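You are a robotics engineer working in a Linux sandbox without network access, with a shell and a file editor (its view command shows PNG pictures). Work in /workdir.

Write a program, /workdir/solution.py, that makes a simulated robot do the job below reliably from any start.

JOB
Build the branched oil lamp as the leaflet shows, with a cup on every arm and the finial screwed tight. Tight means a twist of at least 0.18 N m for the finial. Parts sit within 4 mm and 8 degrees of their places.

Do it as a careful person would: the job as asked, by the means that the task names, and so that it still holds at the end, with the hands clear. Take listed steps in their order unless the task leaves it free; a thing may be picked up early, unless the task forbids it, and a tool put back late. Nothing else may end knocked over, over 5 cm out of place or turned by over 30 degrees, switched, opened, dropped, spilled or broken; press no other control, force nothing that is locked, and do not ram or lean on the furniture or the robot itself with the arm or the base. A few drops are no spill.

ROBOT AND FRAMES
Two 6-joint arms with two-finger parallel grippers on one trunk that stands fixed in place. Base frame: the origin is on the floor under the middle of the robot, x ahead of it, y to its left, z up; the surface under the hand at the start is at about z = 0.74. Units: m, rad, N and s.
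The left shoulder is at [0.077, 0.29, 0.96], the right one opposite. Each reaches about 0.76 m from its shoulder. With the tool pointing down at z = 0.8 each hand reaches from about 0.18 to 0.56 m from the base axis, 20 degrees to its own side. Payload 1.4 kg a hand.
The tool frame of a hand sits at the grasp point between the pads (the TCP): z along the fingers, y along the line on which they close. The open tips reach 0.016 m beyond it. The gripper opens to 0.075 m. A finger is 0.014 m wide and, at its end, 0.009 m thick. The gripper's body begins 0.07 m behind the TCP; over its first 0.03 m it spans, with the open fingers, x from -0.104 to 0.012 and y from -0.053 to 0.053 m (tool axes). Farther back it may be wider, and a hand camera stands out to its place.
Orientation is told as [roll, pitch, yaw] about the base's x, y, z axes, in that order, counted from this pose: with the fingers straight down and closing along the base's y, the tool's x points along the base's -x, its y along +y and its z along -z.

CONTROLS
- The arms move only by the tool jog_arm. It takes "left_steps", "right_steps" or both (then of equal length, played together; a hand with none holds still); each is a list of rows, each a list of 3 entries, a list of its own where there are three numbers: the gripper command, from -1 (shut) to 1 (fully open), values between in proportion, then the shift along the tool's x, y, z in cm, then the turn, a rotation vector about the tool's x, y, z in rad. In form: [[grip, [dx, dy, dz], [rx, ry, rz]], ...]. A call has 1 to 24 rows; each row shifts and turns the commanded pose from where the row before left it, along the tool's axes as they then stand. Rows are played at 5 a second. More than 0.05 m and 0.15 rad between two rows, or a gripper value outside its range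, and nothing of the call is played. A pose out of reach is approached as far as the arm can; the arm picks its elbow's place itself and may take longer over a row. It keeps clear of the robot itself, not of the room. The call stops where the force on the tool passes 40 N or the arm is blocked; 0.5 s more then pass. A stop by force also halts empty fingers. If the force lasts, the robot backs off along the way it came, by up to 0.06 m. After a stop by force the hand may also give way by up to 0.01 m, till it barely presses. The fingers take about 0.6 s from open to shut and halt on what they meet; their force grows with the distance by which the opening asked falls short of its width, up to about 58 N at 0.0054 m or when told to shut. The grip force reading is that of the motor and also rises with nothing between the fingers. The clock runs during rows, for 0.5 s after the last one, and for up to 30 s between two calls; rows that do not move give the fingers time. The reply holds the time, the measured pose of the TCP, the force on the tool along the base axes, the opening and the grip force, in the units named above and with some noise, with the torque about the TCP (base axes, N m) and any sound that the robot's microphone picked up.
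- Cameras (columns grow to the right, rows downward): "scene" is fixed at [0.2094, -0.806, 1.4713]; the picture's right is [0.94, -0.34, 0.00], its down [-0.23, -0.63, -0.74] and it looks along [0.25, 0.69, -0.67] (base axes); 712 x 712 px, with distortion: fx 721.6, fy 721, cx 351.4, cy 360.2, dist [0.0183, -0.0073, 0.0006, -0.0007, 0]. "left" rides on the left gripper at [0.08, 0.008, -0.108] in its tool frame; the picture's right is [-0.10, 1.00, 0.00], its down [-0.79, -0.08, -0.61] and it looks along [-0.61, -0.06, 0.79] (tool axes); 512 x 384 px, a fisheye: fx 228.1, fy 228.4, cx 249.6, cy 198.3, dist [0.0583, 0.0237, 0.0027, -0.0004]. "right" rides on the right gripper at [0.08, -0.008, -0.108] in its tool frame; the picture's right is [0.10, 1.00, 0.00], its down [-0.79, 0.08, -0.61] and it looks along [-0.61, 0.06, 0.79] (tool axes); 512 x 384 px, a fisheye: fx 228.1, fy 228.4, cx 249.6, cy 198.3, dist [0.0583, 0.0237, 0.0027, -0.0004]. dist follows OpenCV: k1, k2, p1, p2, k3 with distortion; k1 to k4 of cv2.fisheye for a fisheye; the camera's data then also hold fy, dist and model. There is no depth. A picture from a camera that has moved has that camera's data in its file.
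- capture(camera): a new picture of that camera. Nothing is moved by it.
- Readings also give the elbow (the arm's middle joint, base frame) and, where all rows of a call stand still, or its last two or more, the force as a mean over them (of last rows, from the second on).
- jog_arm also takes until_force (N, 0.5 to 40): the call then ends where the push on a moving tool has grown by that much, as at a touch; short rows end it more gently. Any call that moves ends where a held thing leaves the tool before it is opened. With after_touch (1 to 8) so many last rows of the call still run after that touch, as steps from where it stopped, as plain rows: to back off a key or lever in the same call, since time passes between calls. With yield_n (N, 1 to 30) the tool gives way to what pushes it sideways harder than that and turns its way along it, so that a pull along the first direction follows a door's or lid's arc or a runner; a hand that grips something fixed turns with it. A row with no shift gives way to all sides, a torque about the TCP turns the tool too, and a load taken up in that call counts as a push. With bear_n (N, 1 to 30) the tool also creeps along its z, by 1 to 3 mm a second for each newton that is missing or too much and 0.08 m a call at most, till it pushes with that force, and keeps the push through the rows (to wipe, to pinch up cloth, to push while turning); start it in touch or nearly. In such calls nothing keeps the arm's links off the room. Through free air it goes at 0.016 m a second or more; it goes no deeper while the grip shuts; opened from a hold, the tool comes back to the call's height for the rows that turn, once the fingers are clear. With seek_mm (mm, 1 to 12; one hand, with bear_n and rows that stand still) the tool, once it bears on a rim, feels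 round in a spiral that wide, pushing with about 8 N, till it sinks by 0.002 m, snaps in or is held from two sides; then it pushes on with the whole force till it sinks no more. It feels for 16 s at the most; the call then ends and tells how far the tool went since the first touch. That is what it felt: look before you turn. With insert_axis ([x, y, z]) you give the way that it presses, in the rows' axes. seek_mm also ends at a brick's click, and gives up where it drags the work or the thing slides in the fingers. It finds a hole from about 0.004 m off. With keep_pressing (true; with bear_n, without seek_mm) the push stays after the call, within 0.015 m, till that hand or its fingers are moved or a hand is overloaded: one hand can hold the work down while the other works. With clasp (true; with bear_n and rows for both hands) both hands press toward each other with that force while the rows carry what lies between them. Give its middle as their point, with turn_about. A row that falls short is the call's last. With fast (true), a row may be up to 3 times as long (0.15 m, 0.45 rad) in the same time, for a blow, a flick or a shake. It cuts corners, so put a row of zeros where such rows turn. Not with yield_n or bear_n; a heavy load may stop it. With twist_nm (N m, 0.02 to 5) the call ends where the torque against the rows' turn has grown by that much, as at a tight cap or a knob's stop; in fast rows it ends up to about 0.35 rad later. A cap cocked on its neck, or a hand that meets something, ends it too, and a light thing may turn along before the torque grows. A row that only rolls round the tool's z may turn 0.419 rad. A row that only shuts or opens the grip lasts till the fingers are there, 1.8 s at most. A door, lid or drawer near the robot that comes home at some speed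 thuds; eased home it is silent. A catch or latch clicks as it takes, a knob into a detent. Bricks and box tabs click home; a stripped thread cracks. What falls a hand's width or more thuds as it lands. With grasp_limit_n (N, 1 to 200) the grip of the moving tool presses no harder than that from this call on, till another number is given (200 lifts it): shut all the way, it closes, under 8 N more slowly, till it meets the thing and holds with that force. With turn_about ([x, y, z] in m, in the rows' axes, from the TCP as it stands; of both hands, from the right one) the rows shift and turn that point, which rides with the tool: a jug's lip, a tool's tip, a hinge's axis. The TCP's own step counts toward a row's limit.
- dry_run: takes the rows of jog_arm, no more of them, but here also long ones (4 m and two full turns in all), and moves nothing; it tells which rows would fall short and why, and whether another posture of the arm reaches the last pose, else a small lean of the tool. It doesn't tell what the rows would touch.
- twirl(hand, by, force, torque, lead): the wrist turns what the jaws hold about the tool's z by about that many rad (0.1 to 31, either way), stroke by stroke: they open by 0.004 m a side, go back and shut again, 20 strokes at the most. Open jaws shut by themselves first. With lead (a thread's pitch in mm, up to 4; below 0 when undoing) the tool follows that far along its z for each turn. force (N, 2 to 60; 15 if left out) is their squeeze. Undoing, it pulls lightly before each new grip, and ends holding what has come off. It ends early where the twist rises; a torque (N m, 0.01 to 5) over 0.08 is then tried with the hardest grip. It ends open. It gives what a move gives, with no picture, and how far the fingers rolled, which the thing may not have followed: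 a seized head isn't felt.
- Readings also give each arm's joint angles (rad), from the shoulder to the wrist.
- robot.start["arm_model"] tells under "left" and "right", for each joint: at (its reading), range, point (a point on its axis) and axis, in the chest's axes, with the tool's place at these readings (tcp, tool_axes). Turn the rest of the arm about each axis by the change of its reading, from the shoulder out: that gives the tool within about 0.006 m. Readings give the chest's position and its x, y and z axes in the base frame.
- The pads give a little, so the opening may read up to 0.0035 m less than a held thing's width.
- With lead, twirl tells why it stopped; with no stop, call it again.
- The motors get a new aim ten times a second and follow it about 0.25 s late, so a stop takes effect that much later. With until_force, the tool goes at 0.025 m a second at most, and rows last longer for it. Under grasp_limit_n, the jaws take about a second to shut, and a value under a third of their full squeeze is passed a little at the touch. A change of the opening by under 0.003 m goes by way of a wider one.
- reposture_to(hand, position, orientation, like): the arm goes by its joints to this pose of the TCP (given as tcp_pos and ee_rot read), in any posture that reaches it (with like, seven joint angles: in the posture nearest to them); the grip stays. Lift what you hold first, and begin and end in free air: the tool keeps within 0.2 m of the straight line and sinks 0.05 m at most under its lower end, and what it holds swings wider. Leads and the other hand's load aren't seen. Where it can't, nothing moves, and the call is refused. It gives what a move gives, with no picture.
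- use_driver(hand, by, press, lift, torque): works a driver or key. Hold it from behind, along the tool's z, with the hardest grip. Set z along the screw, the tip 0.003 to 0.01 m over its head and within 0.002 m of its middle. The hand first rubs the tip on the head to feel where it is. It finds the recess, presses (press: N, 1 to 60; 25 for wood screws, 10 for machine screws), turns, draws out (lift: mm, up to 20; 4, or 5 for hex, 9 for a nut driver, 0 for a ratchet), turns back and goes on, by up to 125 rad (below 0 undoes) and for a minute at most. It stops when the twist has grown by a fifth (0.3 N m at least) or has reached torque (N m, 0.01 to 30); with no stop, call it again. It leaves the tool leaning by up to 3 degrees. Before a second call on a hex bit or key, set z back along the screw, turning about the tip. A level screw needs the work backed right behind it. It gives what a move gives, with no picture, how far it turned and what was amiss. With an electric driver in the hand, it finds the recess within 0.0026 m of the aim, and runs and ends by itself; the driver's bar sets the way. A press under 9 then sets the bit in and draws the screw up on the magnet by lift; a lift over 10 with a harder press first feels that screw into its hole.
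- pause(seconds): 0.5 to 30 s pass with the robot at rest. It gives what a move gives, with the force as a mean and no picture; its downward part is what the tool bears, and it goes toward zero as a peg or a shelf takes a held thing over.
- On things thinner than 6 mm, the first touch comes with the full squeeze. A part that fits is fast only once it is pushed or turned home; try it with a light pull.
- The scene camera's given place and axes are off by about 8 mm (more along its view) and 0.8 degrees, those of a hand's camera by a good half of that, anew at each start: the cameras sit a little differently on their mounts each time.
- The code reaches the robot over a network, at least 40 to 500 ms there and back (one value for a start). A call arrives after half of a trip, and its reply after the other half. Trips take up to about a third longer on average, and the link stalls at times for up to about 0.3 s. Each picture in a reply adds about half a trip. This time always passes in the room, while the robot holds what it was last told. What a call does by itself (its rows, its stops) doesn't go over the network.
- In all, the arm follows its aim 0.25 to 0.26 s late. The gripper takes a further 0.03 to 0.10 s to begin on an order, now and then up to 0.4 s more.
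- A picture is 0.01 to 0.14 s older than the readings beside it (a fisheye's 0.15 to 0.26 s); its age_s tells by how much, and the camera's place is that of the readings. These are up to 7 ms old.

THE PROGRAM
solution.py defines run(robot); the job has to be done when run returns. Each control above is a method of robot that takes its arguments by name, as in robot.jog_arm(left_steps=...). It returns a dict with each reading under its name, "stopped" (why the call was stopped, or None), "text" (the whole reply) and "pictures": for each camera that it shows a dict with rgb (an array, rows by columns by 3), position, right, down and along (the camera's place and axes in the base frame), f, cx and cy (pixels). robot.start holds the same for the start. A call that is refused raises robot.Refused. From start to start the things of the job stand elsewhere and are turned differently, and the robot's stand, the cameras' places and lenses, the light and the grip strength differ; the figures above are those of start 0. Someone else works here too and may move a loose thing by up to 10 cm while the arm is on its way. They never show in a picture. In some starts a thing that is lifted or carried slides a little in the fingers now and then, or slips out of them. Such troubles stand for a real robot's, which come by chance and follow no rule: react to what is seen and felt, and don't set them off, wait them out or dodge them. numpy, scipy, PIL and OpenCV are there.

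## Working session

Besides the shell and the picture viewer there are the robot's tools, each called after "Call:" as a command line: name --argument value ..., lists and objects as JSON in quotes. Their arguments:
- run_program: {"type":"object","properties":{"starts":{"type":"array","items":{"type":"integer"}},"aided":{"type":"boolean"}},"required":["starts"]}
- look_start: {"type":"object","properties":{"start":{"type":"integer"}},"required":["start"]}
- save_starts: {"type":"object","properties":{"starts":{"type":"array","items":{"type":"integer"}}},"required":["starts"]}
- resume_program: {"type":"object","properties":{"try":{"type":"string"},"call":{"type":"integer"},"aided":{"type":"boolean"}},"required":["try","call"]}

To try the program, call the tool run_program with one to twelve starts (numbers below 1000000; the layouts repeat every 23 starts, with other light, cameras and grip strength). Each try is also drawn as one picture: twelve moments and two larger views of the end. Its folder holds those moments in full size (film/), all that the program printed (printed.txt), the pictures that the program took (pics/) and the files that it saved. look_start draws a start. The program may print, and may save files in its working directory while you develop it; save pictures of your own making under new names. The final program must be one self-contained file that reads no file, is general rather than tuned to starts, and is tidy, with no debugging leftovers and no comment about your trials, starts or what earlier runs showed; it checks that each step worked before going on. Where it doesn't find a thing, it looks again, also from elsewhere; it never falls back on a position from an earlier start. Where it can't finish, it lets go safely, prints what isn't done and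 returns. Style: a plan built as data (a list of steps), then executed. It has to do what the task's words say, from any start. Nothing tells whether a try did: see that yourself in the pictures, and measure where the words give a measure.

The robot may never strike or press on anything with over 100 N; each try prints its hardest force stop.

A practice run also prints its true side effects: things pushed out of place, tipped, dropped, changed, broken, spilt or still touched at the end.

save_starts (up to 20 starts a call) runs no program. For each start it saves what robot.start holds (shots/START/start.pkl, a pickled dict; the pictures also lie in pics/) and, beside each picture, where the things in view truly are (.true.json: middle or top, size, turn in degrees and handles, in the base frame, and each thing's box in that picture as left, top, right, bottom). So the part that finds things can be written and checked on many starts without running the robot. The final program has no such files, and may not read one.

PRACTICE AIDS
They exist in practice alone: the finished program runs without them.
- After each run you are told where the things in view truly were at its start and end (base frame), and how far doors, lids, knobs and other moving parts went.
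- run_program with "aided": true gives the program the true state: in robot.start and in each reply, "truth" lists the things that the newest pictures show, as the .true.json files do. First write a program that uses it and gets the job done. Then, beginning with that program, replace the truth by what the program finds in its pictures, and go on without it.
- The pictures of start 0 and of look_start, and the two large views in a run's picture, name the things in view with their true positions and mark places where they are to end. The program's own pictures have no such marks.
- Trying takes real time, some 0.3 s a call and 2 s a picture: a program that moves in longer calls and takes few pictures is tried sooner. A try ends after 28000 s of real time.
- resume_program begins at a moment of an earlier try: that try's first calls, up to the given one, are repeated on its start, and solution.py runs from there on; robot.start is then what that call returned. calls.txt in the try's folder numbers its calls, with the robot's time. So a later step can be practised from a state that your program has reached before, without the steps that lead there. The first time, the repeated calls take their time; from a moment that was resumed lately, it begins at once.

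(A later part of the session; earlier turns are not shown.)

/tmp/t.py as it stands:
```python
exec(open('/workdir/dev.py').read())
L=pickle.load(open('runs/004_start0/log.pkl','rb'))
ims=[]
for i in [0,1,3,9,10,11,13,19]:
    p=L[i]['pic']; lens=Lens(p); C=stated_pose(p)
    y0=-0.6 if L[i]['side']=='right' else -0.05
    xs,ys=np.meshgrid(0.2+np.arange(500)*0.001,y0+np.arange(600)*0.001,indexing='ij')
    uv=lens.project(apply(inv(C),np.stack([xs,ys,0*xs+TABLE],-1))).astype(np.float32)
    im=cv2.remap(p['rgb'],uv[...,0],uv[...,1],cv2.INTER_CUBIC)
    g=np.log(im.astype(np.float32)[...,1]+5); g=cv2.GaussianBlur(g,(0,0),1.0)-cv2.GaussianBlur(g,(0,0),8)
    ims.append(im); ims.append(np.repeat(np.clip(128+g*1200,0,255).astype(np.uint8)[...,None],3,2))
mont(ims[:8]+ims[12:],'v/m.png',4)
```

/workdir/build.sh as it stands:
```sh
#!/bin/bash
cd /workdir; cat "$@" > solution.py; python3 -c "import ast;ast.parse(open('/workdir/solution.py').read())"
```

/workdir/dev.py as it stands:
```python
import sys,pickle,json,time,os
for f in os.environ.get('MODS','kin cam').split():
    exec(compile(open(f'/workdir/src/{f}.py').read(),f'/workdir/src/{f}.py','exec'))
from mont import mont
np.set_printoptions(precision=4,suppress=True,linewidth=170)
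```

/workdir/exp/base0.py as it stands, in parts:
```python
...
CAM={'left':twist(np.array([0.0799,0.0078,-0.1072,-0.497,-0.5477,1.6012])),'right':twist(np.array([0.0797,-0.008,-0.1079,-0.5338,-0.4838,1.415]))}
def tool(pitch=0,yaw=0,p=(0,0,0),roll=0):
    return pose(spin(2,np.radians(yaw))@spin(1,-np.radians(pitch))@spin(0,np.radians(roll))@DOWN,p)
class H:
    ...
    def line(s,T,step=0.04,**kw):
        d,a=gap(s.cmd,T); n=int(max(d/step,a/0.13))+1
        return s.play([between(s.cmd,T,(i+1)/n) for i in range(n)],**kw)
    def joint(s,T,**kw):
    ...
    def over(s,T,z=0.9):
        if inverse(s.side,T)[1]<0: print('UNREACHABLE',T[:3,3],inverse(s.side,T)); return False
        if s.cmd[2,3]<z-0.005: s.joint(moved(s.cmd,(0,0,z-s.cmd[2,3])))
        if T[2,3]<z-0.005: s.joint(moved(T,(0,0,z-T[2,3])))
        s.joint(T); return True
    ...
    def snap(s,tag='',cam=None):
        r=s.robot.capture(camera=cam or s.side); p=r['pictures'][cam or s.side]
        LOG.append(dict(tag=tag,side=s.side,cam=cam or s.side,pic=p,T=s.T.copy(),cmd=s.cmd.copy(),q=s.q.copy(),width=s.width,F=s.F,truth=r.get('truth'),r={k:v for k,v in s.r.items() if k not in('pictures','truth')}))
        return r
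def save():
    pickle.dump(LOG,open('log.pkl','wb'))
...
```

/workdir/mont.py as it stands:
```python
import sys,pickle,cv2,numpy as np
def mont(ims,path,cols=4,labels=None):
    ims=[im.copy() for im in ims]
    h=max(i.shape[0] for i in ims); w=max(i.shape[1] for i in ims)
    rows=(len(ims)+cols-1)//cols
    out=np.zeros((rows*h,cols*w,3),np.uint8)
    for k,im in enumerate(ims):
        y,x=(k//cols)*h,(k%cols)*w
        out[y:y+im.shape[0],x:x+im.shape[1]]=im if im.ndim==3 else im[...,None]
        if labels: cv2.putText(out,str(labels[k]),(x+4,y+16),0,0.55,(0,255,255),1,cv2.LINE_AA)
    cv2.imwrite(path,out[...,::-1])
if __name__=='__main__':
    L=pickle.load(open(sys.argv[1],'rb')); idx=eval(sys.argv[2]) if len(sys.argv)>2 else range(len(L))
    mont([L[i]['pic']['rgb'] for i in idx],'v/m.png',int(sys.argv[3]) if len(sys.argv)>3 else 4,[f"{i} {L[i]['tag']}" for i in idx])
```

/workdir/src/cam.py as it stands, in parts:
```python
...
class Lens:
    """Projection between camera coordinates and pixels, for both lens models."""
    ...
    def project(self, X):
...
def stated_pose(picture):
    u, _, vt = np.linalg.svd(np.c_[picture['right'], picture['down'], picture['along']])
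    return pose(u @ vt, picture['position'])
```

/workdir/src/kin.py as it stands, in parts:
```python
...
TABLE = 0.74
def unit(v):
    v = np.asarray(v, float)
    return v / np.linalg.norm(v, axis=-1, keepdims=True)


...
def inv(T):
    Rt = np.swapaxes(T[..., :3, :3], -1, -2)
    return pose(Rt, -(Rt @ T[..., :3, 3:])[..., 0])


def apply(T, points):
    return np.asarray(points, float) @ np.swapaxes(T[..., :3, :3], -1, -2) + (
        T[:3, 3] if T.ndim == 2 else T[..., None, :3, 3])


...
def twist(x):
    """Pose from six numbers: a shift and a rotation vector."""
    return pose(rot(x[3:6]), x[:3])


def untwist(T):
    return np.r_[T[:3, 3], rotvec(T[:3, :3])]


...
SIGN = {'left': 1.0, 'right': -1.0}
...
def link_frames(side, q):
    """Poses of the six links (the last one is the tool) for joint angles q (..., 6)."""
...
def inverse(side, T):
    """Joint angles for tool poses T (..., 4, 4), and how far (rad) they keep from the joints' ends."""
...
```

View /workdir/v/m.png

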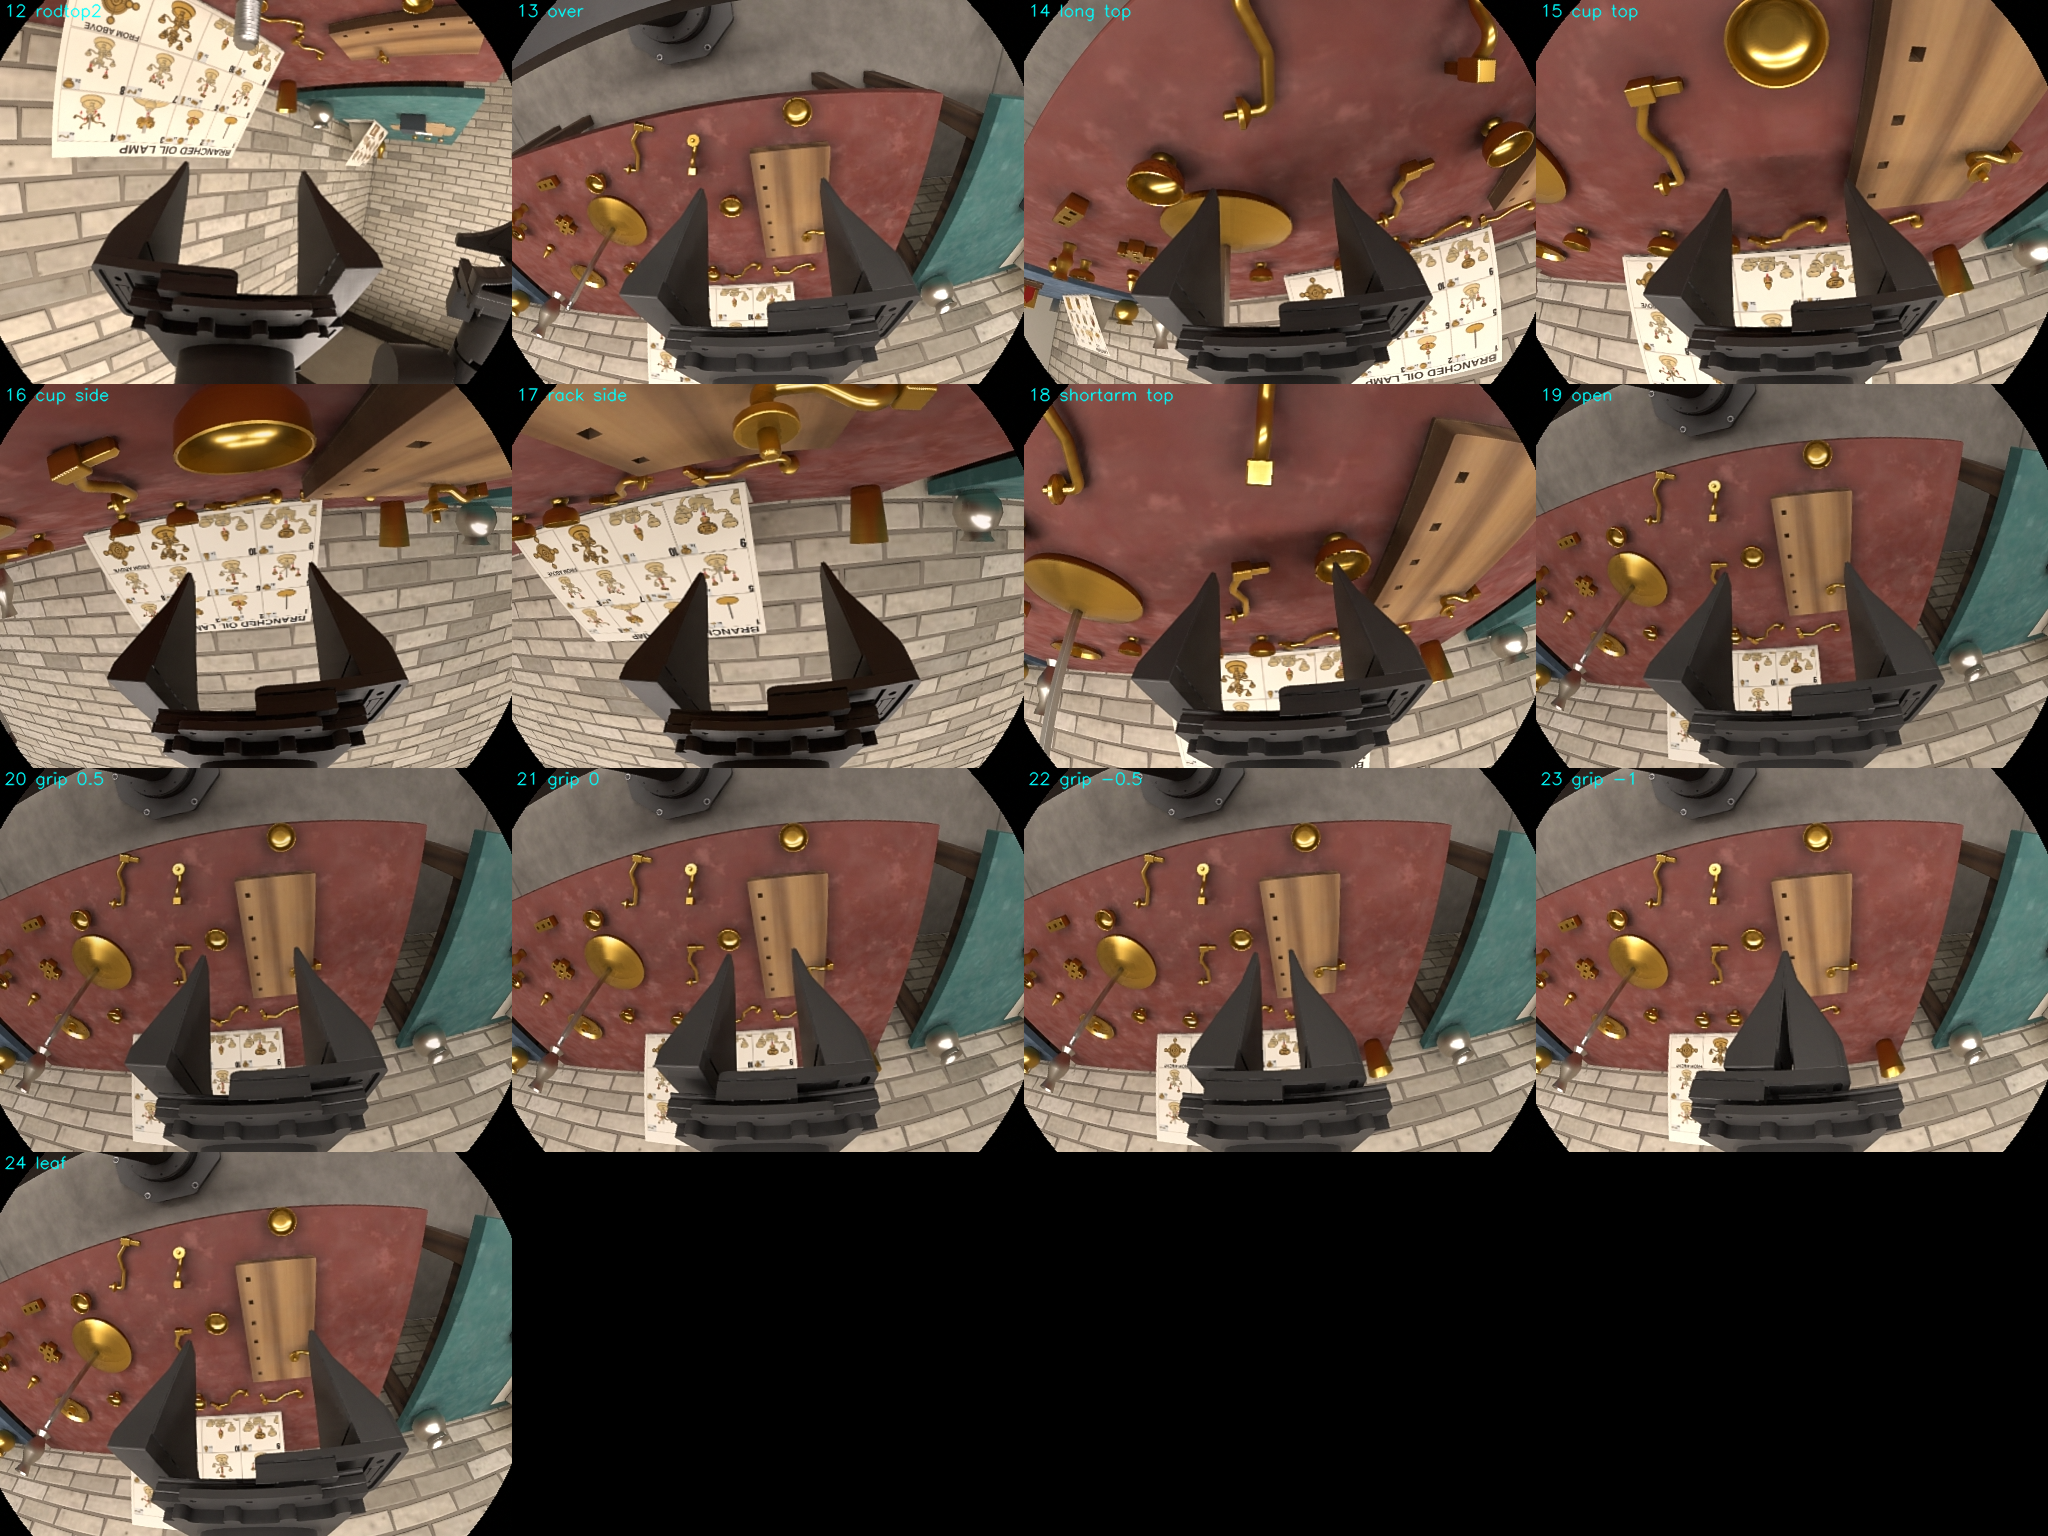

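```bash
cd /workdir; sed -i "1a sys.path.insert(0,'/workdir')" dev.py; sed -i "s/mont(ims\[:8\]+ims\[12:\],'v\/m.png',4)/mont([ims[i] for i in (0,1,3,7,13,15)],'v\/m.png',3)/" /tmp/t.py; rm v/m.png; python3 /tmp/t.py
```

```text
(no output)
```

View /workdir/v/m.png

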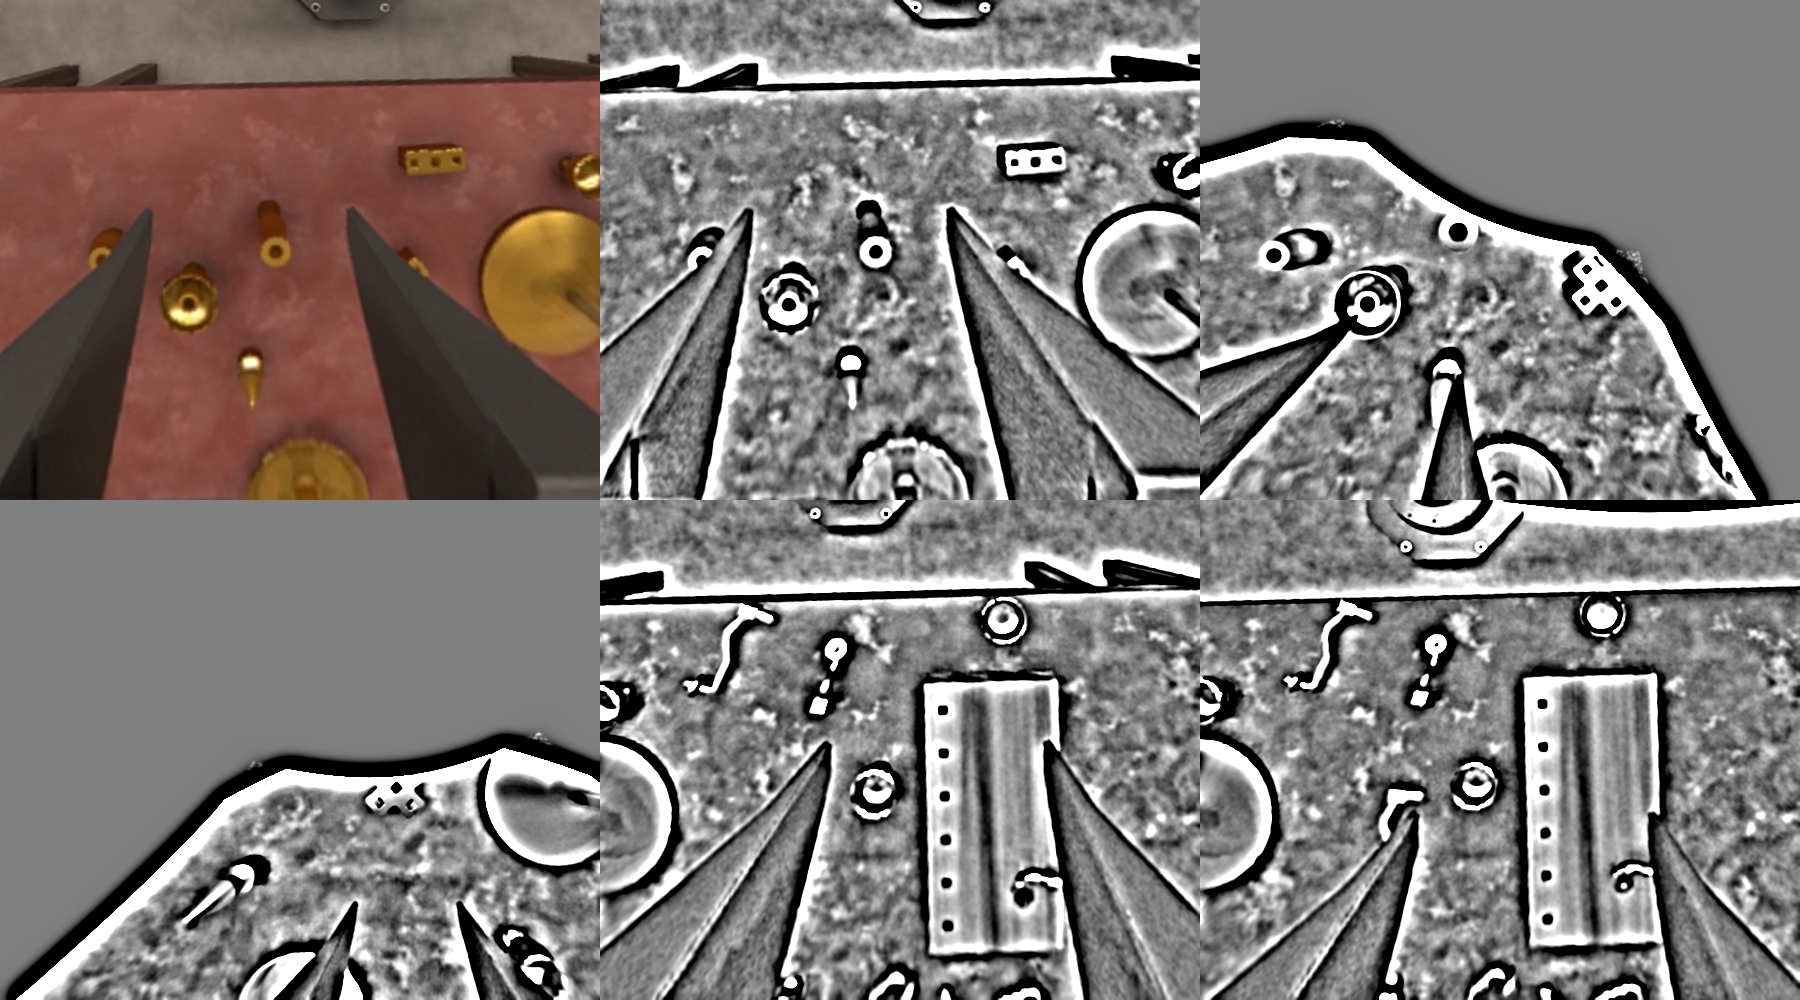

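```bash
cd /workdir; cat > exp/e2.py <<'E'
def coarse_ok(side,Q,foot):
    F=link_frames(side,Q)
    pts=np.array([[0,0.04,0.01],[0,-0.04,0.01],[0.08,0,-0.108],[0,0.05,-0.07],[0,-0.05,-0.07],[-0.1,0.05,-0.07],[-0.1,-0.05,-0.07],[-0.044,0,-0.17],[-0.044,0,-0.25],[-0.05,0,-0.04],[0.03,0,-0.12]])
    X=np.concatenate([apply(F[5],pts),apply(F[4],np.array([[0.07,0,0]])),apply(F[2],np.array([[0.245,0,0.06],[0.15,0,0.06]]))],-2)
    rod=(np.hypot(X[...,0]-foot[0],X[...,1]-foot[1])<0.08)&(X[...,2]<1.01)
    return not rod.any() and X[...,2].min()>0.825 and X[...,0].max()<0.66 and (X[...,1]*SIGN[side]).min()>-0.2 and X[...,0].min()>0.2
def run(robot):
    L,R=H(robot,'left'),H(robot,'right')
    foot=[t for t in robot.start['truth'] if t['name']=='lamp foot'][0]['centre']
    rng=np.random.default_rng(int(foot[0]*1000))
    try:
        park={'left':tool(0,60,(0.2,0.55,1.05)),'right':tool(0,-60,(0.2,-0.55,1.05))}
        for h in (L,R): h.over(park[h.side],1.05)
        L.snap('scene','scene')
        for h in (L,R):
            n=0
            while n<45:
                T=tool(rng.uniform(-45,45),rng.uniform(-150,150),(rng.uniform(0.25,0.62),SIGN[h.side]*rng.uniform(-0.15,0.5),rng.uniform(0.84,1.02)),rng.uniform(-35,35))
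                q,room=inverse(h.side,T)
                if room<0.1: continue
                C=T@CAM[h.side]; d=C[:3,:3]@unit([0,-0.35,1])
                if d[2]>-0.4: continue
                g=C[:3,3]+d*(TABLE-C[2,3])/d[2]
                if not(0.33<g[0]<0.7 and abs(g[1])<0.5): continue
                q0=inverse(h.side,h.cmd)[0]
                if not coarse_ok(h.side,q0+np.linspace(0.1,1,20)[:,None]*(q-q0),foot): continue
                h.joint(T,hold=2); h.snap('rand'); n+=1
                if n%9==0:
                    for d in ([0,0.004,0,0,0,0.02],[0,-0.004,0,0,0,-0.02],[0.004,0,0,0,0.02,0]):
                        h.line(h.cmd@twist(np.array(d,float)),hold=2); h.snap('small')
            h.over(park[h.side],1.05)
        S=stated_pose(robot.start['pictures']['scene'])
        if S[1,3]<-0.5:
          v=S[:3,2]
          for nm,T in (('a',tool(0,-20,(0.36,-0.42,1.1))),('b',tool(0,70,(0.36,-0.42,1.1))),('c',tool(0,-100,(0.36,-0.42,1.1))),('d',tool(0,-20,(0.36,-0.36,1.1),45)),('e',tool(80,-60,(0.4,-0.55,1.2)))):
            if R.over(T,1.05): R.snap('grip'+nm,'scene')
    finally: save()
E
./build.sh src/kin.py src/cam.py exp/base0.py exp/e2.py
```

```text
(no output)
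```

Call:
run_program --starts '[0,5,16]' --aided true

```text
start 0: the program ran to its end; ended at 396 s after 252 calls; force stops 0; side effects: none; picture: runs/005_start0/film.png
truly, at the start (base frame, m): lamp foot middle [0.49, -0.04, 0.849], turned -90.0 degrees; drip dish middle [0.699, -0.294, 0.751], turned 126.0 degrees; short baluster middle [0.441, -0.484, 0.755], turned -53.0 degrees; cross hub middle [0.481, -0.2, 0.749], turned -50.0 degrees; long lamp arm middle [0.521, 0.146, 0.747], turned -10.0 degrees; oil cup middle [0.377, -0.016, 0.754], turned -92.0 degrees; long lamp arm middle [0.684, 0.34, 0.747], turned 108.0 degrees; oil cup middle [0.461, 0.231, 0.754], turned -161.0 degrees; long lamp arm middle [0.677, 0.215, 0.748], turned 133.0 degrees; oil cup middle [0.642, -0.082, 0.754], turned -145.0 degrees; long lamp arm middle [0.336, 0.092, 0.747], turned -26.0 degrees; oil cup middle [0.668, 0.058, 0.754], turned -154.0 degrees; tall baluster middle [0.416, -0.326, 0.77], turned 58.0 degrees; straight hub middle [0.362, -0.164, 0.749], turned -88.0 degrees; short lamp arm middle [0.542, 0.384, 0.766], turned -89.0 degrees; oil cup middle [0.668, 0.141, 0.754], turned 155.0 degrees
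truly, at the end (base frame, m): lamp foot middle [0.49, -0.04, 0.849], turned -90.0 degrees; drip dish middle [0.699, -0.294, 0.751], turned 126.0 degrees; short baluster middle [0.441, -0.484, 0.755], turned -53.0 degrees; cross hub middle [0.481, -0.2, 0.749], turned -50.0 degrees; long lamp arm middle [0.521, 0.146, 0.747], turned -10.0 degrees; oil cup middle [0.377, -0.016, 0.754], turned -92.0 degrees; long lamp arm middle [0.684, 0.34, 0.747], turned 108.0 degrees; oil cup middle [0.461, 0.231, 0.754], turned -161.0 degrees; long lamp arm middle [0.677, 0.215, 0.748], turned 133.0 degrees; oil cup middle [0.642, -0.082, 0.754], turned -145.0 degrees; long lamp arm middle [0.336, 0.092, 0.747], turned -26.0 degrees; oil cup middle [0.668, 0.058, 0.754], turned -154.0 degrees; tall baluster middle [0.416, -0.326, 0.77], turned 58.0 degrees; straight hub middle [0.362, -0.164, 0.749], turned -88.0 degrees; short lamp arm middle [0.542, 0.384, 0.766], turned -89.0 degrees; oil cup middle [0.668, 0.141, 0.754], turned 155.0 degrees
UNREACHABLE [0.2  0.55 1.05] (array([-1.05856278,  0.26806205,  1.23797778,  1.63555282,  1.57079633,
       -0.01136523]), np.float64(-0.10055281941794125))
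UNREACHABLE [ 0.2  -0.55  1.05] (array([-1.05856278,  0.26806205,  1.23797778,  1.63555282,  1.57079633,
       -0.01136523]), np.float64(-0.10055281941794125))
UNREACHABLE [0.2  0.55 1.05] (array([-1.05856278,  0.26806205,  1.23797778,  1.63555282,  1.57079633,
       -0.01136523]), np.float64(-0.10055281941794125))
UNREACHABLE [ 0.2  -0.55  1.05] (array([-1.05856278,  0.26806205,  1.23797778,  1.63555282,  1.57079633,
       -0.01136523]), np.float64(-0.10055281941794125))
UNREACHABLE [ 0.36 -0.42  1.1 ] (array([-0.37673848,  0.66877704,  0.38548204,  2.08733357,  1.57079633,
       -0.02767263]), np.float64(-0.552333574224795))
UNREACHABLE [ 0.36 -0.42  1.1 ] (array([-0.24465392,  0.3470797 ,  0.91295874,  1.88155421,  1.57079633,
       -1.46638439]), np.float64(-0.34655421185170643))
UNREACHABLE [ 0.36 -0.42  1.1 ] (array([-0.50947284,  0.40216617,  0.83292083,  1.90650566,  1.57079633,
        1.23585641]), np.float64(-0.37150565902176713))
UNREACHABLE [ 0.36 -0.36  1.1 ] (array([-0.55223223,  0.44382965,  0.99503583,  1.90182561,  0.80575968,
       -0.28349324]), np.float64(-0.36682561389389456))

start 5: the program ran to its end; ended at 419 s after 255 calls; force stops 0; side effects: none; picture: runs/005_start5/film.png
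truly, at the start (base frame, m): lamp foot middle [0.543, -0.008, 0.849], turned -147.0 degrees; drip dish middle [0.591, -0.283, 0.751], turned 33.0 degrees; short baluster middle [0.403, -0.077, 0.755], turned -14.0 degrees; cross hub middle [0.534, -0.436, 0.749], turned -172.0 degrees; long lamp arm middle [0.341, 0.304, 0.747], turned 117.0 degrees; oil cup middle [0.379, -0.162, 0.754], turned 14.0 degrees; long lamp arm middle [0.354, 0.239, 0.747], turned -17.0 degrees; oil cup middle [0.315, -0.021, 0.754], turned 89.0 degrees; long lamp arm middle [0.403, 0.456, 0.748], turned 54.0 degrees; oil cup middle [0.51, 0.16, 0.754], turned -98.0 degrees; long lamp arm middle [0.656, 0.19, 0.747], turned 55.0 degrees; oil cup middle [0.675, 0.318, 0.754], turned 154.0 degrees; tall baluster middle [0.661, -0.453, 0.77], turned -77.0 degrees; straight hub middle [0.412, -0.385, 0.749], turned 98.0 degrees; short lamp arm middle [0.608, 0.137, 0.747], turned 164.0 degrees; oil cup middle [0.62, -0.153, 0.754], turned -18.0 degrees
truly, at the end (base frame, m): lamp foot middle [0.457, 0.011, 0.849], turned -148.0 degrees; drip dish middle [0.591, -0.283, 0.751], turned 33.0 degrees; short baluster middle [0.403, -0.077, 0.755], turned -14.0 degrees; cross hub middle [0.534, -0.436, 0.749], turned -172.0 degrees; long lamp arm middle [0.341, 0.304, 0.747], turned 117.0 degrees; oil cup middle [0.379, -0.162, 0.754], turned 14.0 degrees; long lamp arm middle [0.354, 0.239, 0.747], turned -17.0 degrees; oil cup middle [0.315, -0.021, 0.754], turned 89.0 degrees; long lamp arm middle [0.403, 0.456, 0.748], turned 54.0 degrees; oil cup middle [0.51, 0.16, 0.754], turned -98.0 degrees; long lamp arm middle [0.656, 0.19, 0.747], turned 55.0 degrees; oil cup middle [0.675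, 0.318, 0.754], turned 154.0 degrees; tall baluster middle [0.661, -0.453, 0.77], turned -77.0 degrees; straight hub middle [0.412, -0.385, 0.749], turned 98.0 degrees; short lamp arm middle [0.608, 0.137, 0.747], turned 164.0 degrees; oil cup middle [0.62, -0.153, 0.754], turned -18.0 degrees
UNREACHABLE [0.2  0.55 1.05] (array([-1.05856278,  0.26806205,  1.23797778,  1.63555282,  1.57079633,
       -0.01136523]), np.float64(-0.10055281941794125))
UNREACHABLE [ 0.2  -0.55  1.05] (array([-1.05856278,  0.26806205,  1.23797778,  1.63555282,  1.57079633,
       -0.01136523]), np.float64(-0.10055281941794125))
UNREACHABLE [0.2  0.55 1.05] (array([-1.05856278,  0.26806205,  1.23797778,  1.63555282,  1.57079633,
       -0.01136523]), np.float64(-0.10055281941794125))
UNREACHABLE [ 0.2  -0.55  1.05] (array([-1.05856278,  0.26806205,  1.23797778,  1.63555282,  1.57079633,
       -0.01136523]), np.float64(-0.10055281941794125))

start 16: the program ran to its end; ended at 409 s after 250 calls; force stops 0; side effects: none; picture: runs/005_start16/film.png
truly, at the start (base frame, m): lamp foot middle [0.491, -0.166, 0.849], turned -84.0 degrees; drip dish middle [0.554, -0.471, 0.751], turned 178.0 degrees; short baluster middle [0.526, -0.689, 0.755], turned -53.0 degrees; cross hub middle [0.375, -0.566, 0.749], turned -56.0 degrees; long lamp arm middle [0.345, -0.201, 0.747], turned -81.0 degrees; oil cup middle [0.525, -0.026, 0.754], turned 84.0 degrees; long lamp arm middle [0.489, 0.249, 0.769], turned 73.0 degrees; oil cup middle [0.33, -0.019, 0.754], turned 174.0 degrees; long lamp arm middle [0.403, 0.076, 0.747], turned -149.0 degrees; oil cup middle [0.696, -0.163, 0.754], turned 54.0 degrees; long lamp arm middle [0.668, 0.277, 0.747], turned -12.0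 degrees; oil cup middle [0.609, -0.181, 0.754], turned -171.0 degrees; tall baluster middle [0.523, -0.336, 0.77], turned -40.0 degrees; straight hub middle [0.674, -0.465, 0.749], turned 11.0 degrees; short lamp arm middle [0.643, 0.012, 0.747], turned 102.0 degrees; oil cup middle [0.66, -0.076, 0.754], turned -131.0 degrees
truly, at the end (base frame, m): lamp foot middle [0.491, -0.166, 0.849], turned -84.0 degrees; drip dish middle [0.554, -0.471, 0.751], turned 178.0 degrees; short baluster middle [0.526, -0.689, 0.755], turned -53.0 degrees; cross hub middle [0.375, -0.566, 0.749], turned -56.0 degrees; long lamp arm middle [0.345, -0.201, 0.747], turned -81.0 degrees; oil cup middle [0.525, -0.026, 0.754], turned 84.0 degrees; long lamp arm middle [0.489, 0.249, 0.769], turned 73.0 degrees; oil cup middle [0.33, -0.019, 0.754], turned 174.0 degrees; long lamp arm middle [0.403, 0.076, 0.747], turned -149.0 degrees; oil cup middle [0.696, -0.163, 0.754], turned 54.0 degrees; long lamp arm middle [0.668, 0.277, 0.747], turned -12.0 degrees; oil cup middle [0.609, -0.181, 0.754], turned -171.0 degrees; tall baluster middle [0.523, -0.336, 0.77], turned -40.0 degrees; straight hub middle [0.674, -0.465, 0.749], turned 11.0 degrees; short lamp arm middle [0.643, 0.012, 0.747], turned 102.0 degrees; oil cup middle [0.66, -0.076, 0.754], turned -131.0 degrees
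UNREACHABLE [0.2  0.55 1.05] (array([-1.05856278,  0.26806205,  1.23797778,  1.63555282,  1.57079633,
       -0.01136523]), np.float64(-0.10055281941794125))
UNREACHABLE [ 0.2  -0.55  1.05] (array([-1.05856278,  0.26806205,  1.23797778,  1.63555282,  1.57079633,
       -0.01136523]), np.float64(-0.10055281941794125))
UNREACHABLE [0.2  0.55 1.05] (array([-1.05856278,  0.26806205,  1.23797778,  1.63555282,  1.57079633,
       -0.01136523]), np.float64(-0.10055281941794125))
UNREACHABLE [ 0.2  -0.55  1.05] (array([-1.05856278,  0.26806205,  1.23797778,  1.63555282,  1.57079633,
       -0.01136523]), np.float64(-0.10055281941794125))
```

```bash
ls /workdir/runs
```

```text
003_start0
004_start0
005_start0
005_start16
005_start5
```

```bash
cd /workdir
cat > /tmp/t.py <<'E'
exec(open('/workdir/dev.py').read())
import matplotlib
E
python3 /tmp/t.py 2>&1 | tail -1; cat > /tmp/t.py <<'E'
exec(open('/workdir/dev.py').read())
ims=[]
for s,i in [(0,5),(5,70),(16,12)]:
    L=pickle.load(open(f'runs/005_start{s}/log.pkl','rb'))
    rgb=L[i]['pic']['rgb']; l=np.log(rgb.astype(np.float32)+4)
    a=l[...,0]-l[...,1]; b=l[...,1]-l[...,2]
    ims+= [rgb,np.clip(a*250,0,255).astype(np.uint8),np.clip(b*160+40,0,255).astype(np.uint8)]
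mont(ims,'v/m.png',3)
for s in range(23):
    d=pickle.load(open(f'shots/{s}/start.pkl','rb')); out=[]
    for c in ['scene','left','right']:
        rgb=d['pictures'][c]['rgb']; l=np.log(rgb.astype(np.float32)+4)
        a=l[...,0]-l[...,1]; b=l[...,1]-l[...,2]
        m=(a>0.35)&(b<0.3)&(rgb[...,0]>50)
        out.append('%.2f %.2f(%.2f) %.2f(%.2f) R%3d'%(m.mean(),np.median(a[m]),a[m].std(),np.median(b[m]),b[m].std(),np.median(rgb[...,0][m])))
    print(s,' | '.join(out))
E
python3 /tmp/t.py
```

```text
ModuleNotFoundError: No module named 'matplotlib'
0 0.36 0.50(0.04) 0.11(0.02) R123 | 0.29 0.51(0.04) 0.11(0.03) R131 | 0.32 0.52(0.04) 0.13(0.03) R131
1 0.24 0.51(0.04) 0.15(0.02) R131 | 0.31 0.51(0.04) 0.14(0.03) R123 | 0.37 0.50(0.04) 0.13(0.03) R115
2 0.26 0.49(0.04) 0.15(0.02) R111 | 0.40 0.53(0.04) 0.18(0.02) R113 | 0.34 0.54(0.04) 0.19(0.02) R123
3 0.26 0.50(0.05) 0.11(0.03) R124 | 0.29 0.43(0.04) 0.08(0.03) R 98 | 0.21 0.44(0.04) 0.07(0.03) R149
4 0.36 0.42(0.03) 0.11(0.02) R112 | 0.26 0.56(0.05) 0.18(0.02) R116 | 0.28 0.52(0.04) 0.16(0.02) R122
5 0.23 0.51(0.04) 0.15(0.02) R116 | 0.28 0.52(0.04) 0.13(0.03) R117 | 0.34 0.49(0.04) 0.11(0.03) R115
6 0.36 0.49(0.04) 0.15(0.02) R120 | 0.18 0.51(0.05) 0.13(0.03) R117 | 0.36 0.55(0.04) 0.17(0.02) R142
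7 0.28 0.47(0.04) 0.10(0.02) R130 | 0.31 0.48(0.04) 0.12(0.03) R115 | 0.31 0.53(0.04) 0.14(0.02) R123
8 0.23 0.52(0.06) 0.14(0.03) R101 | 0.38 0.47(0.04) 0.08(0.03) R106 | 0.31 0.51(0.04) 0.12(0.02) R129
9 0.30 0.43(0.05) 0.09(0.02) R110 | 0.30 0.45(0.04) 0.11(0.03) R110 | 0.29 0.50(0.04) 0.13(0.03) R124
10 0.35 0.43(0.04) 0.05(0.02) R113 | 0.45 0.46(0.04) 0.13(0.03) R113 | 0.47 0.48(0.04) 0.10(0.03) R105
11 0.26 0.50(0.05) 0.13(0.02) R121 | 0.30 0.51(0.04) 0.13(0.03) R125 | 0.22 0.52(0.04) 0.14(0.03) R115
12 0.27 0.51(0.05) 0.16(0.02) R111 | 0.42 0.49(0.04) 0.15(0.02) R105 | 0.45 0.53(0.04) 0.17(0.02) R117
13 0.11 0.56(0.07) 0.17(0.03) R106 | 0.26 0.51(0.04) 0.16(0.03) R120 | 0.28 0.53(0.04) 0.12(0.02) R129
14 0.18 0.50(0.05) 0.13(0.03) R111 | 0.29 0.47(0.04) 0.11(0.03) R113 | 0.24 0.50(0.04) 0.12(0.03) R117
15 0.27 0.49(0.05) 0.13(0.03) R117 | 0.34 0.48(0.04) 0.10(0.03) R144 | 0.35 0.55(0.04) 0.18(0.02) R107
16 0.29 0.49(0.04) 0.11(0.02) R123 | 0.27 0.48(0.04) 0.11(0.03) R113 | 0.22 0.50(0.04) 0.10(0.03) R140
17 0.29 0.55(0.04) 0.18(0.02) R113 | 0.29 0.49(0.04) 0.13(0.03) R104 | 0.36 0.46(0.04) 0.13(0.02) R111
18 0.19 0.47(0.04) 0.09(0.03) R120 | 0.30 0.51(0.04) 0.13(0.03) R132 | 0.24 0.42(0.05) 0.07(0.03) R108
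19 0.28 0.51(0.04) 0.15(0.02) R126 | 0.35 0.55(0.04) 0.17(0.02) R105 | 0.34 0.53(0.04) 0.15(0.02) R134
20 0.20 0.53(0.05) 0.15(0.03) R120 | 0.26 0.49(0.04) 0.13(0.03) R118 | 0.26 0.51(0.04) 0.16(0.02) R105
21 0.34 0.48(0.06) 0.11(0.03) R112 | 0.37 0.49(0.04) 0.13(0.03) R116 | 0.30 0.49(0.04) 0.14(0.02) R135
22 0.39 0.48(0.04) 0.11(0.02) R119 | 0.33 0.47(0.04) 0.10(0.03) R127 | 0.39 0.47(0.04) 0.11(0.03) R112
```

View /workdir/v/m.png

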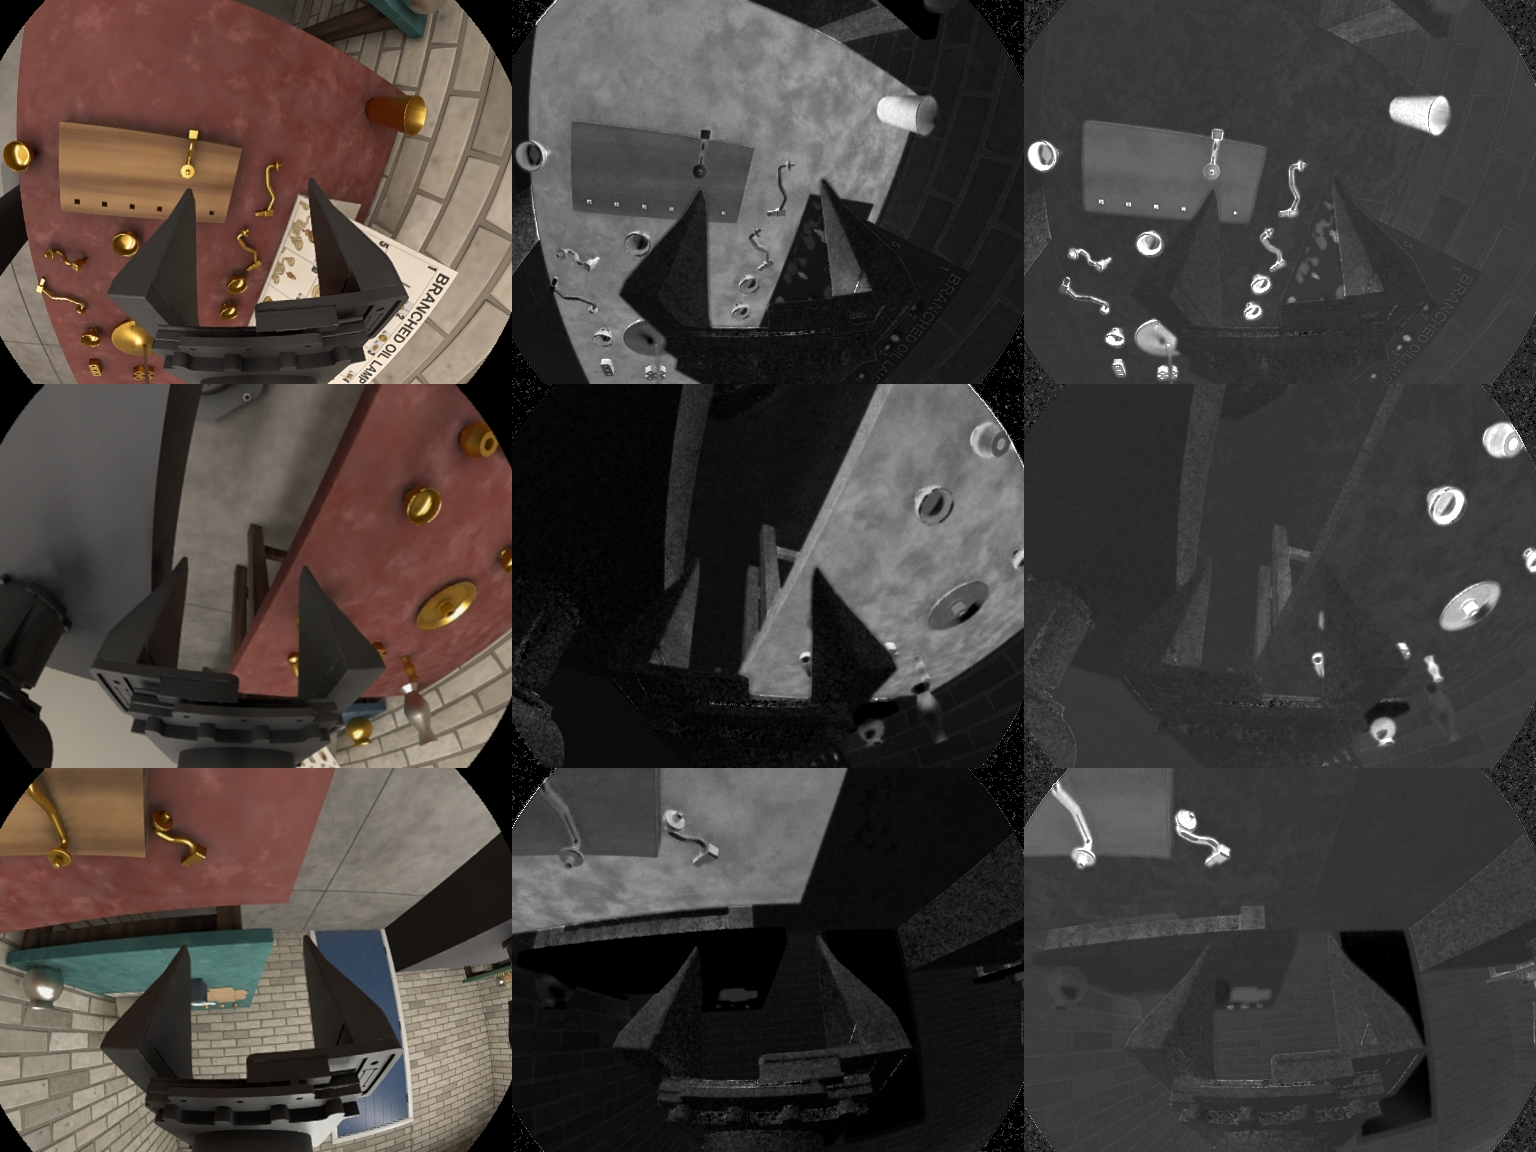

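```bash
cd /workdir; cat > study1.py <<'E'
exec(open('/workdir/dev.py').read())
from scipy.optimize import least_squares
import scipy.sparse as sp, scipy.sparse.linalg as spl
X0,Y0,NX,NY=0.15,-0.8,750,1600
xs,ys=np.meshgrid(X0+np.arange(NX)*0.001,Y0+np.arange(NY)*0.001,indexing='ij')
G=np.stack([xs,ys,0*xs+TABLE],-1).astype(np.float32)
def tmask(rgb):
    l=np.log(cv2.GaussianBlur(rgb.astype(np.float32),(0,0),0.8)+4); a=l[...,0]-l[...,1]; b=l[...,1]-l[...,2]
    m=(a>0.35)&(b<0.3)&(rgb[...,0]>50)
    if m.sum()<500: return m&False
    a0,b0=np.median(a[m]),np.median(b[m])
    m=(np.abs(a-a0)<0.15)&(np.abs(b-b0)<0.09)&(rgb[...,0]>45)
    return cv2.erode(m.astype(np.uint8),np.ones((5,5),np.uint8))
def ortho(p,C):
    lens=Lens(p); Xc=apply(inv(C).astype(np.float32),G).astype(np.float32); uv=lens.project(Xc).astype(np.float32)
    d=np.linalg.norm(Xc,axis=-1); res=d*d/(C[2,3]-TABLE)/lens.f[0]
    g=np.log(p['rgb'][...,1].astype(np.float32)+p['rgb'][...,2]+8); g=cv2.GaussianBlur(g,(0,0),0.6)
    g=cv2.remap(g,uv[...,0],uv[...,1],cv2.INTER_LINEAR)
    m=cv2.remap(tmask(p['rgb']).astype(np.uint8),uv[...,0],uv[...,1],cv2.INTER_NEAREST)*(res<0.003)
    m=cv2.erode(m.astype(np.uint8),np.ones((5,5),np.uint8)).astype(np.float32)
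    bl=lambda s:cv2.GaussianBlur(g*m,(0,0),s)/(cv2.GaussianBlur(m,(0,0),s)+1e-4)
    t=(bl(1.3)-bl(5))*m
    return np.clip(t,-0.08,0.08),m,res
def patches(t,m,T,M,h,search,step,thr):
    out=[]
    ms=cv2.blur(m,(2*h+1,2*h+1)); Ms=cv2.blur(M,(2*h+1,2*h+1))
    k=h+search
    for i in range(k+(-k)%step,NX-k,step):
        for j in range(k+(-k)%step,NY-k,step):
            if Ms[i,j]<0.6 or ms[i,j]<0.6: continue
            c=cv2.matchTemplate(t[i-k:i+k+1,j-k:j+k+1],T[i-h:i+h+1,j-h:j+h+1],cv2.TM_CCORR_NORMED)
            _,v,_,(b,a)=cv2.minMaxLoc(c)
            if v<thr or a in(0,2*search) or b in(0,2*search): continue
            da=0.5*(c[a-1,b]-c[a+1,b])/(c[a-1,b]-2*v+c[a+1,b]); db=0.5*(c[a,b-1]-c[a,b+1])/(c[a,b-1]-2*v+c[a,b+1])
            out.append((i,j,i+a+da-search,j+b+db-search,v))
    return np.array(out).reshape(-1,5)
def w3(ij): return np.c_[X0+ij[:,0]*0.001,Y0+ij[:,1]*0.001,np.full(len(ij),TABLE)]
def refit(lens,C,C0,P,uv,sig=(0.01,0.06),sc=1.0):
    f=lambda x:np.r_[(lens.project(apply(inv(C@twist(x)),P))-uv).ravel()/sc,untwist(inv(C0)@C@twist(x))/np.repeat(sig,3)]
    r=least_squares(f,np.zeros(6),loss='cauchy',x_scale=[.001]*3+[.005]*3); e=np.linalg.norm(r.fun[:-6].reshape(-1,2),axis=1)*sc
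    return C@twist(r.x),e
if __name__=='__main__':
    s=sys.argv[1]
    L=pickle.load(open(f'runs/005_start{s}/log.pkl','rb'))
    L=[l for l in L if l['tag'] in('rand','small','scene')]
    Cs=[stated_pose(l['pic']) for l in L]; C0=[c.copy() for c in Cs]
    Tm=np.zeros((NX,NY),np.float32); W=np.zeros((NX,NY),np.float32)
    t,m,res=ortho(L[0]['pic'],Cs[0]); w=m/(res*1000+1)**4; Tm+=t*w; W+=w; done={0}
    for rnd in range(2):
      for i in range(1,len(L)):
        if i in done: continue
        p=L[i]['pic']; lens=Lens(p); C=Cs[i]; ok=True
        T=(Tm/(W+1e-9)).astype(np.float32); M=(W>0).astype(np.float32)
        for h,search,step,sc in((24,45,25,4),(20,10,20,1),(16,4,16,0.5)):
            t,m,res=ortho(p,C); o=patches(t,m,T,M,h,search,step,0.45)
            if len(o)<10: ok=False; break
            uv=lens.project(apply(inv(C),w3(o[:,2:4])))
            C,e=refit(lens,C,C0[i],w3(o[:,:2]),uv,sc=sc)
        if ok and (e<1).sum()>=15:
            Cs[i]=C; done.add(i); t,m,res=ortho(p,C); w=m/(res*1000+1)**4; Tm+=t*w; W+=w
        print(i,L[i]['side'],ok and (len(e),(e<1).sum(),np.median(e).round(2)),untwist(inv(C0[i])@C)*[1000,1000,1000,57.3,57.3,57.3],flush=True)
    # observations against the final mosaic
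    T=(Tm/(W+1e-9)).astype(np.float32); M=(W>0).astype(np.float32); obs=[]
    for i in sorted(done):
        p=L[i]['pic']; lens=Lens(p); t,m,res=ortho(p,Cs[i]); o=patches(t,m,T,M,14,4,20,0.6)
        uv=lens.project(apply(inv(Cs[i]),w3(o[:,2:4])))
        obs+=[(i,int(a),int(b),u,v) for (a,b,_,_,_),(u,v) in zip(o,uv)]
    pickle.dump((Cs,obs,sorted(done)),open(f'/tmp/reg{s}.pkl','wb'))
    cv2.imwrite(f'v/tex{s}.png',np.clip(128+T*2000,0,255).astype(np.uint8))
E
(time OMP_NUM_THREADS=1 python3 study1.py 0 > /tmp/o0.txt) 2>&1 | grep real & OMP_NUM_THREADS=1 python3 study1.py 5 > /tmp/o5.txt; wait; awk 'NR%4==0' /tmp/o0.txt | sed 's/np.int64//;s/np.float64//' | head -50
```

```text
real	6m14.160s
4 left (96, (87), (0.32)) [-8.6171  0.8319 19.0411  0.7625 -0.6008  1.2706]
8 left (313, (276), (0.3)) [ 3.2365 12.6349  9.8243  0.8743 -1.149   0.5409]
12 left (328, (318), (0.2)) [ 25.9618 -11.5608   3.3962   0.014   -0.122    0.854 ]
16 left (182, (161), (0.23)) [-17.1203  -7.0688   8.3593   0.6849  -0.283    1.4348]
20 left (190, (173), (0.25)) [  3.9689 -26.6565  -2.418    0.1113  -0.5297   1.408 ]
24 left (82, (75), (0.23)) [-18.4167  -9.2104   8.2168   0.4257  -0.7334   0.6993]
28 left (256, (246), (0.16)) [-19.3689  -0.0792  -7.7479   0.3865  -0.4295   1.0486]
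32 left (122, (110), (0.35)) [  5.5007 -14.7822 -19.3802  -0.3413  -0.414    1.1482]
36 left (263, (242), (0.25)) [-14.5149   4.9273   7.5657   0.7703  -0.5178   0.9045]
40 left (303, (273), (0.33)) [ -0.0576 -27.4539  -3.7672   0.1282  -0.1633   1.3104]
44 left (184, (171), (0.33)) [-9.618  -5.7116 16.771   0.9483 -0.7316  0.9002]
48 left (310, (287), (0.24)) [ -6.9086 -21.3579  -8.8663  -0.1678  -0.0443   1.2786]
52 left (179, (137), (0.36)) [ 18.481  -15.5827 -13.0329  -0.7896  -1.0775   1.0005]
56 left (162, (155), (0.2)) [-13.0806 -12.9684  12.0585   0.8515  -0.3263   1.1629]
60 left (290, (271), (0.23)) [-17.7145 -11.4534  -1.2106   0.1911  -0.3758   1.2052]
64 right (443, (411), (0.3)) [-8.828   4.5764 -8.0308 -0.046  -0.4109  0.7726]
68 right (473, (427), (0.25)) [17.2829 -3.5001 -2.1777 -0.5501  0.0099  1.078 ]
72 right (413, (400), (0.15)) [ -6.9942  -1.7441 -12.7472   0.1458  -0.4922   0.905 ]
76 right (256, (223), (0.33)) [  7.341   -7.5663 -13.5858   0.2817  -0.2928   0.8738]
80 right (557, (532), (0.16)) [-1.3359 17.8809  0.9785  0.009  -1.0853  0.7511]
84 right (421, (405), (0.18)) [15.932  -2.2076 -9.1274 -0.4518  0.2989  1.0316]
88 right (490, (461), (0.18)) [18.5189 -1.5625 -0.4012  0.2281 -0.4464  0.8783]
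92 right (324, (300), (0.24)) [-6.6224 -1.8398 -0.2973 -0.366  -0.036   0.934 ]
96 right (359, (342), (0.12)) [  5.5855  -5.0228 -14.825   -0.0302   0.0809   1.3965]
100 right (470, (436), (0.23)) [-8.1881 13.4157 -0.8043 -0.5493 -0.9463  0.4249]
104 right (390, (363), (0.26)) [-5.1147 -5.091  -5.3201 -0.3354 -0.3411  0.9957]
108 right (366, (346), (0.18)) [  4.8199  -6.1436 -14.481   -0.0167  -0.071    1.1071]
112 right (255, (239), (0.18)) [-9.9973  5.322  -6.0872 -0.1703 -0.6117  0.8089]
116 right (277, (260), (0.25)) [11.4878 -3.441  -7.2612 -0.6364  0.2291  1.1426]
120 right (308, (296), (0.17)) [ 12.7003  -3.4753 -11.7754  -0.9072   0.0485   1.78  ]
```

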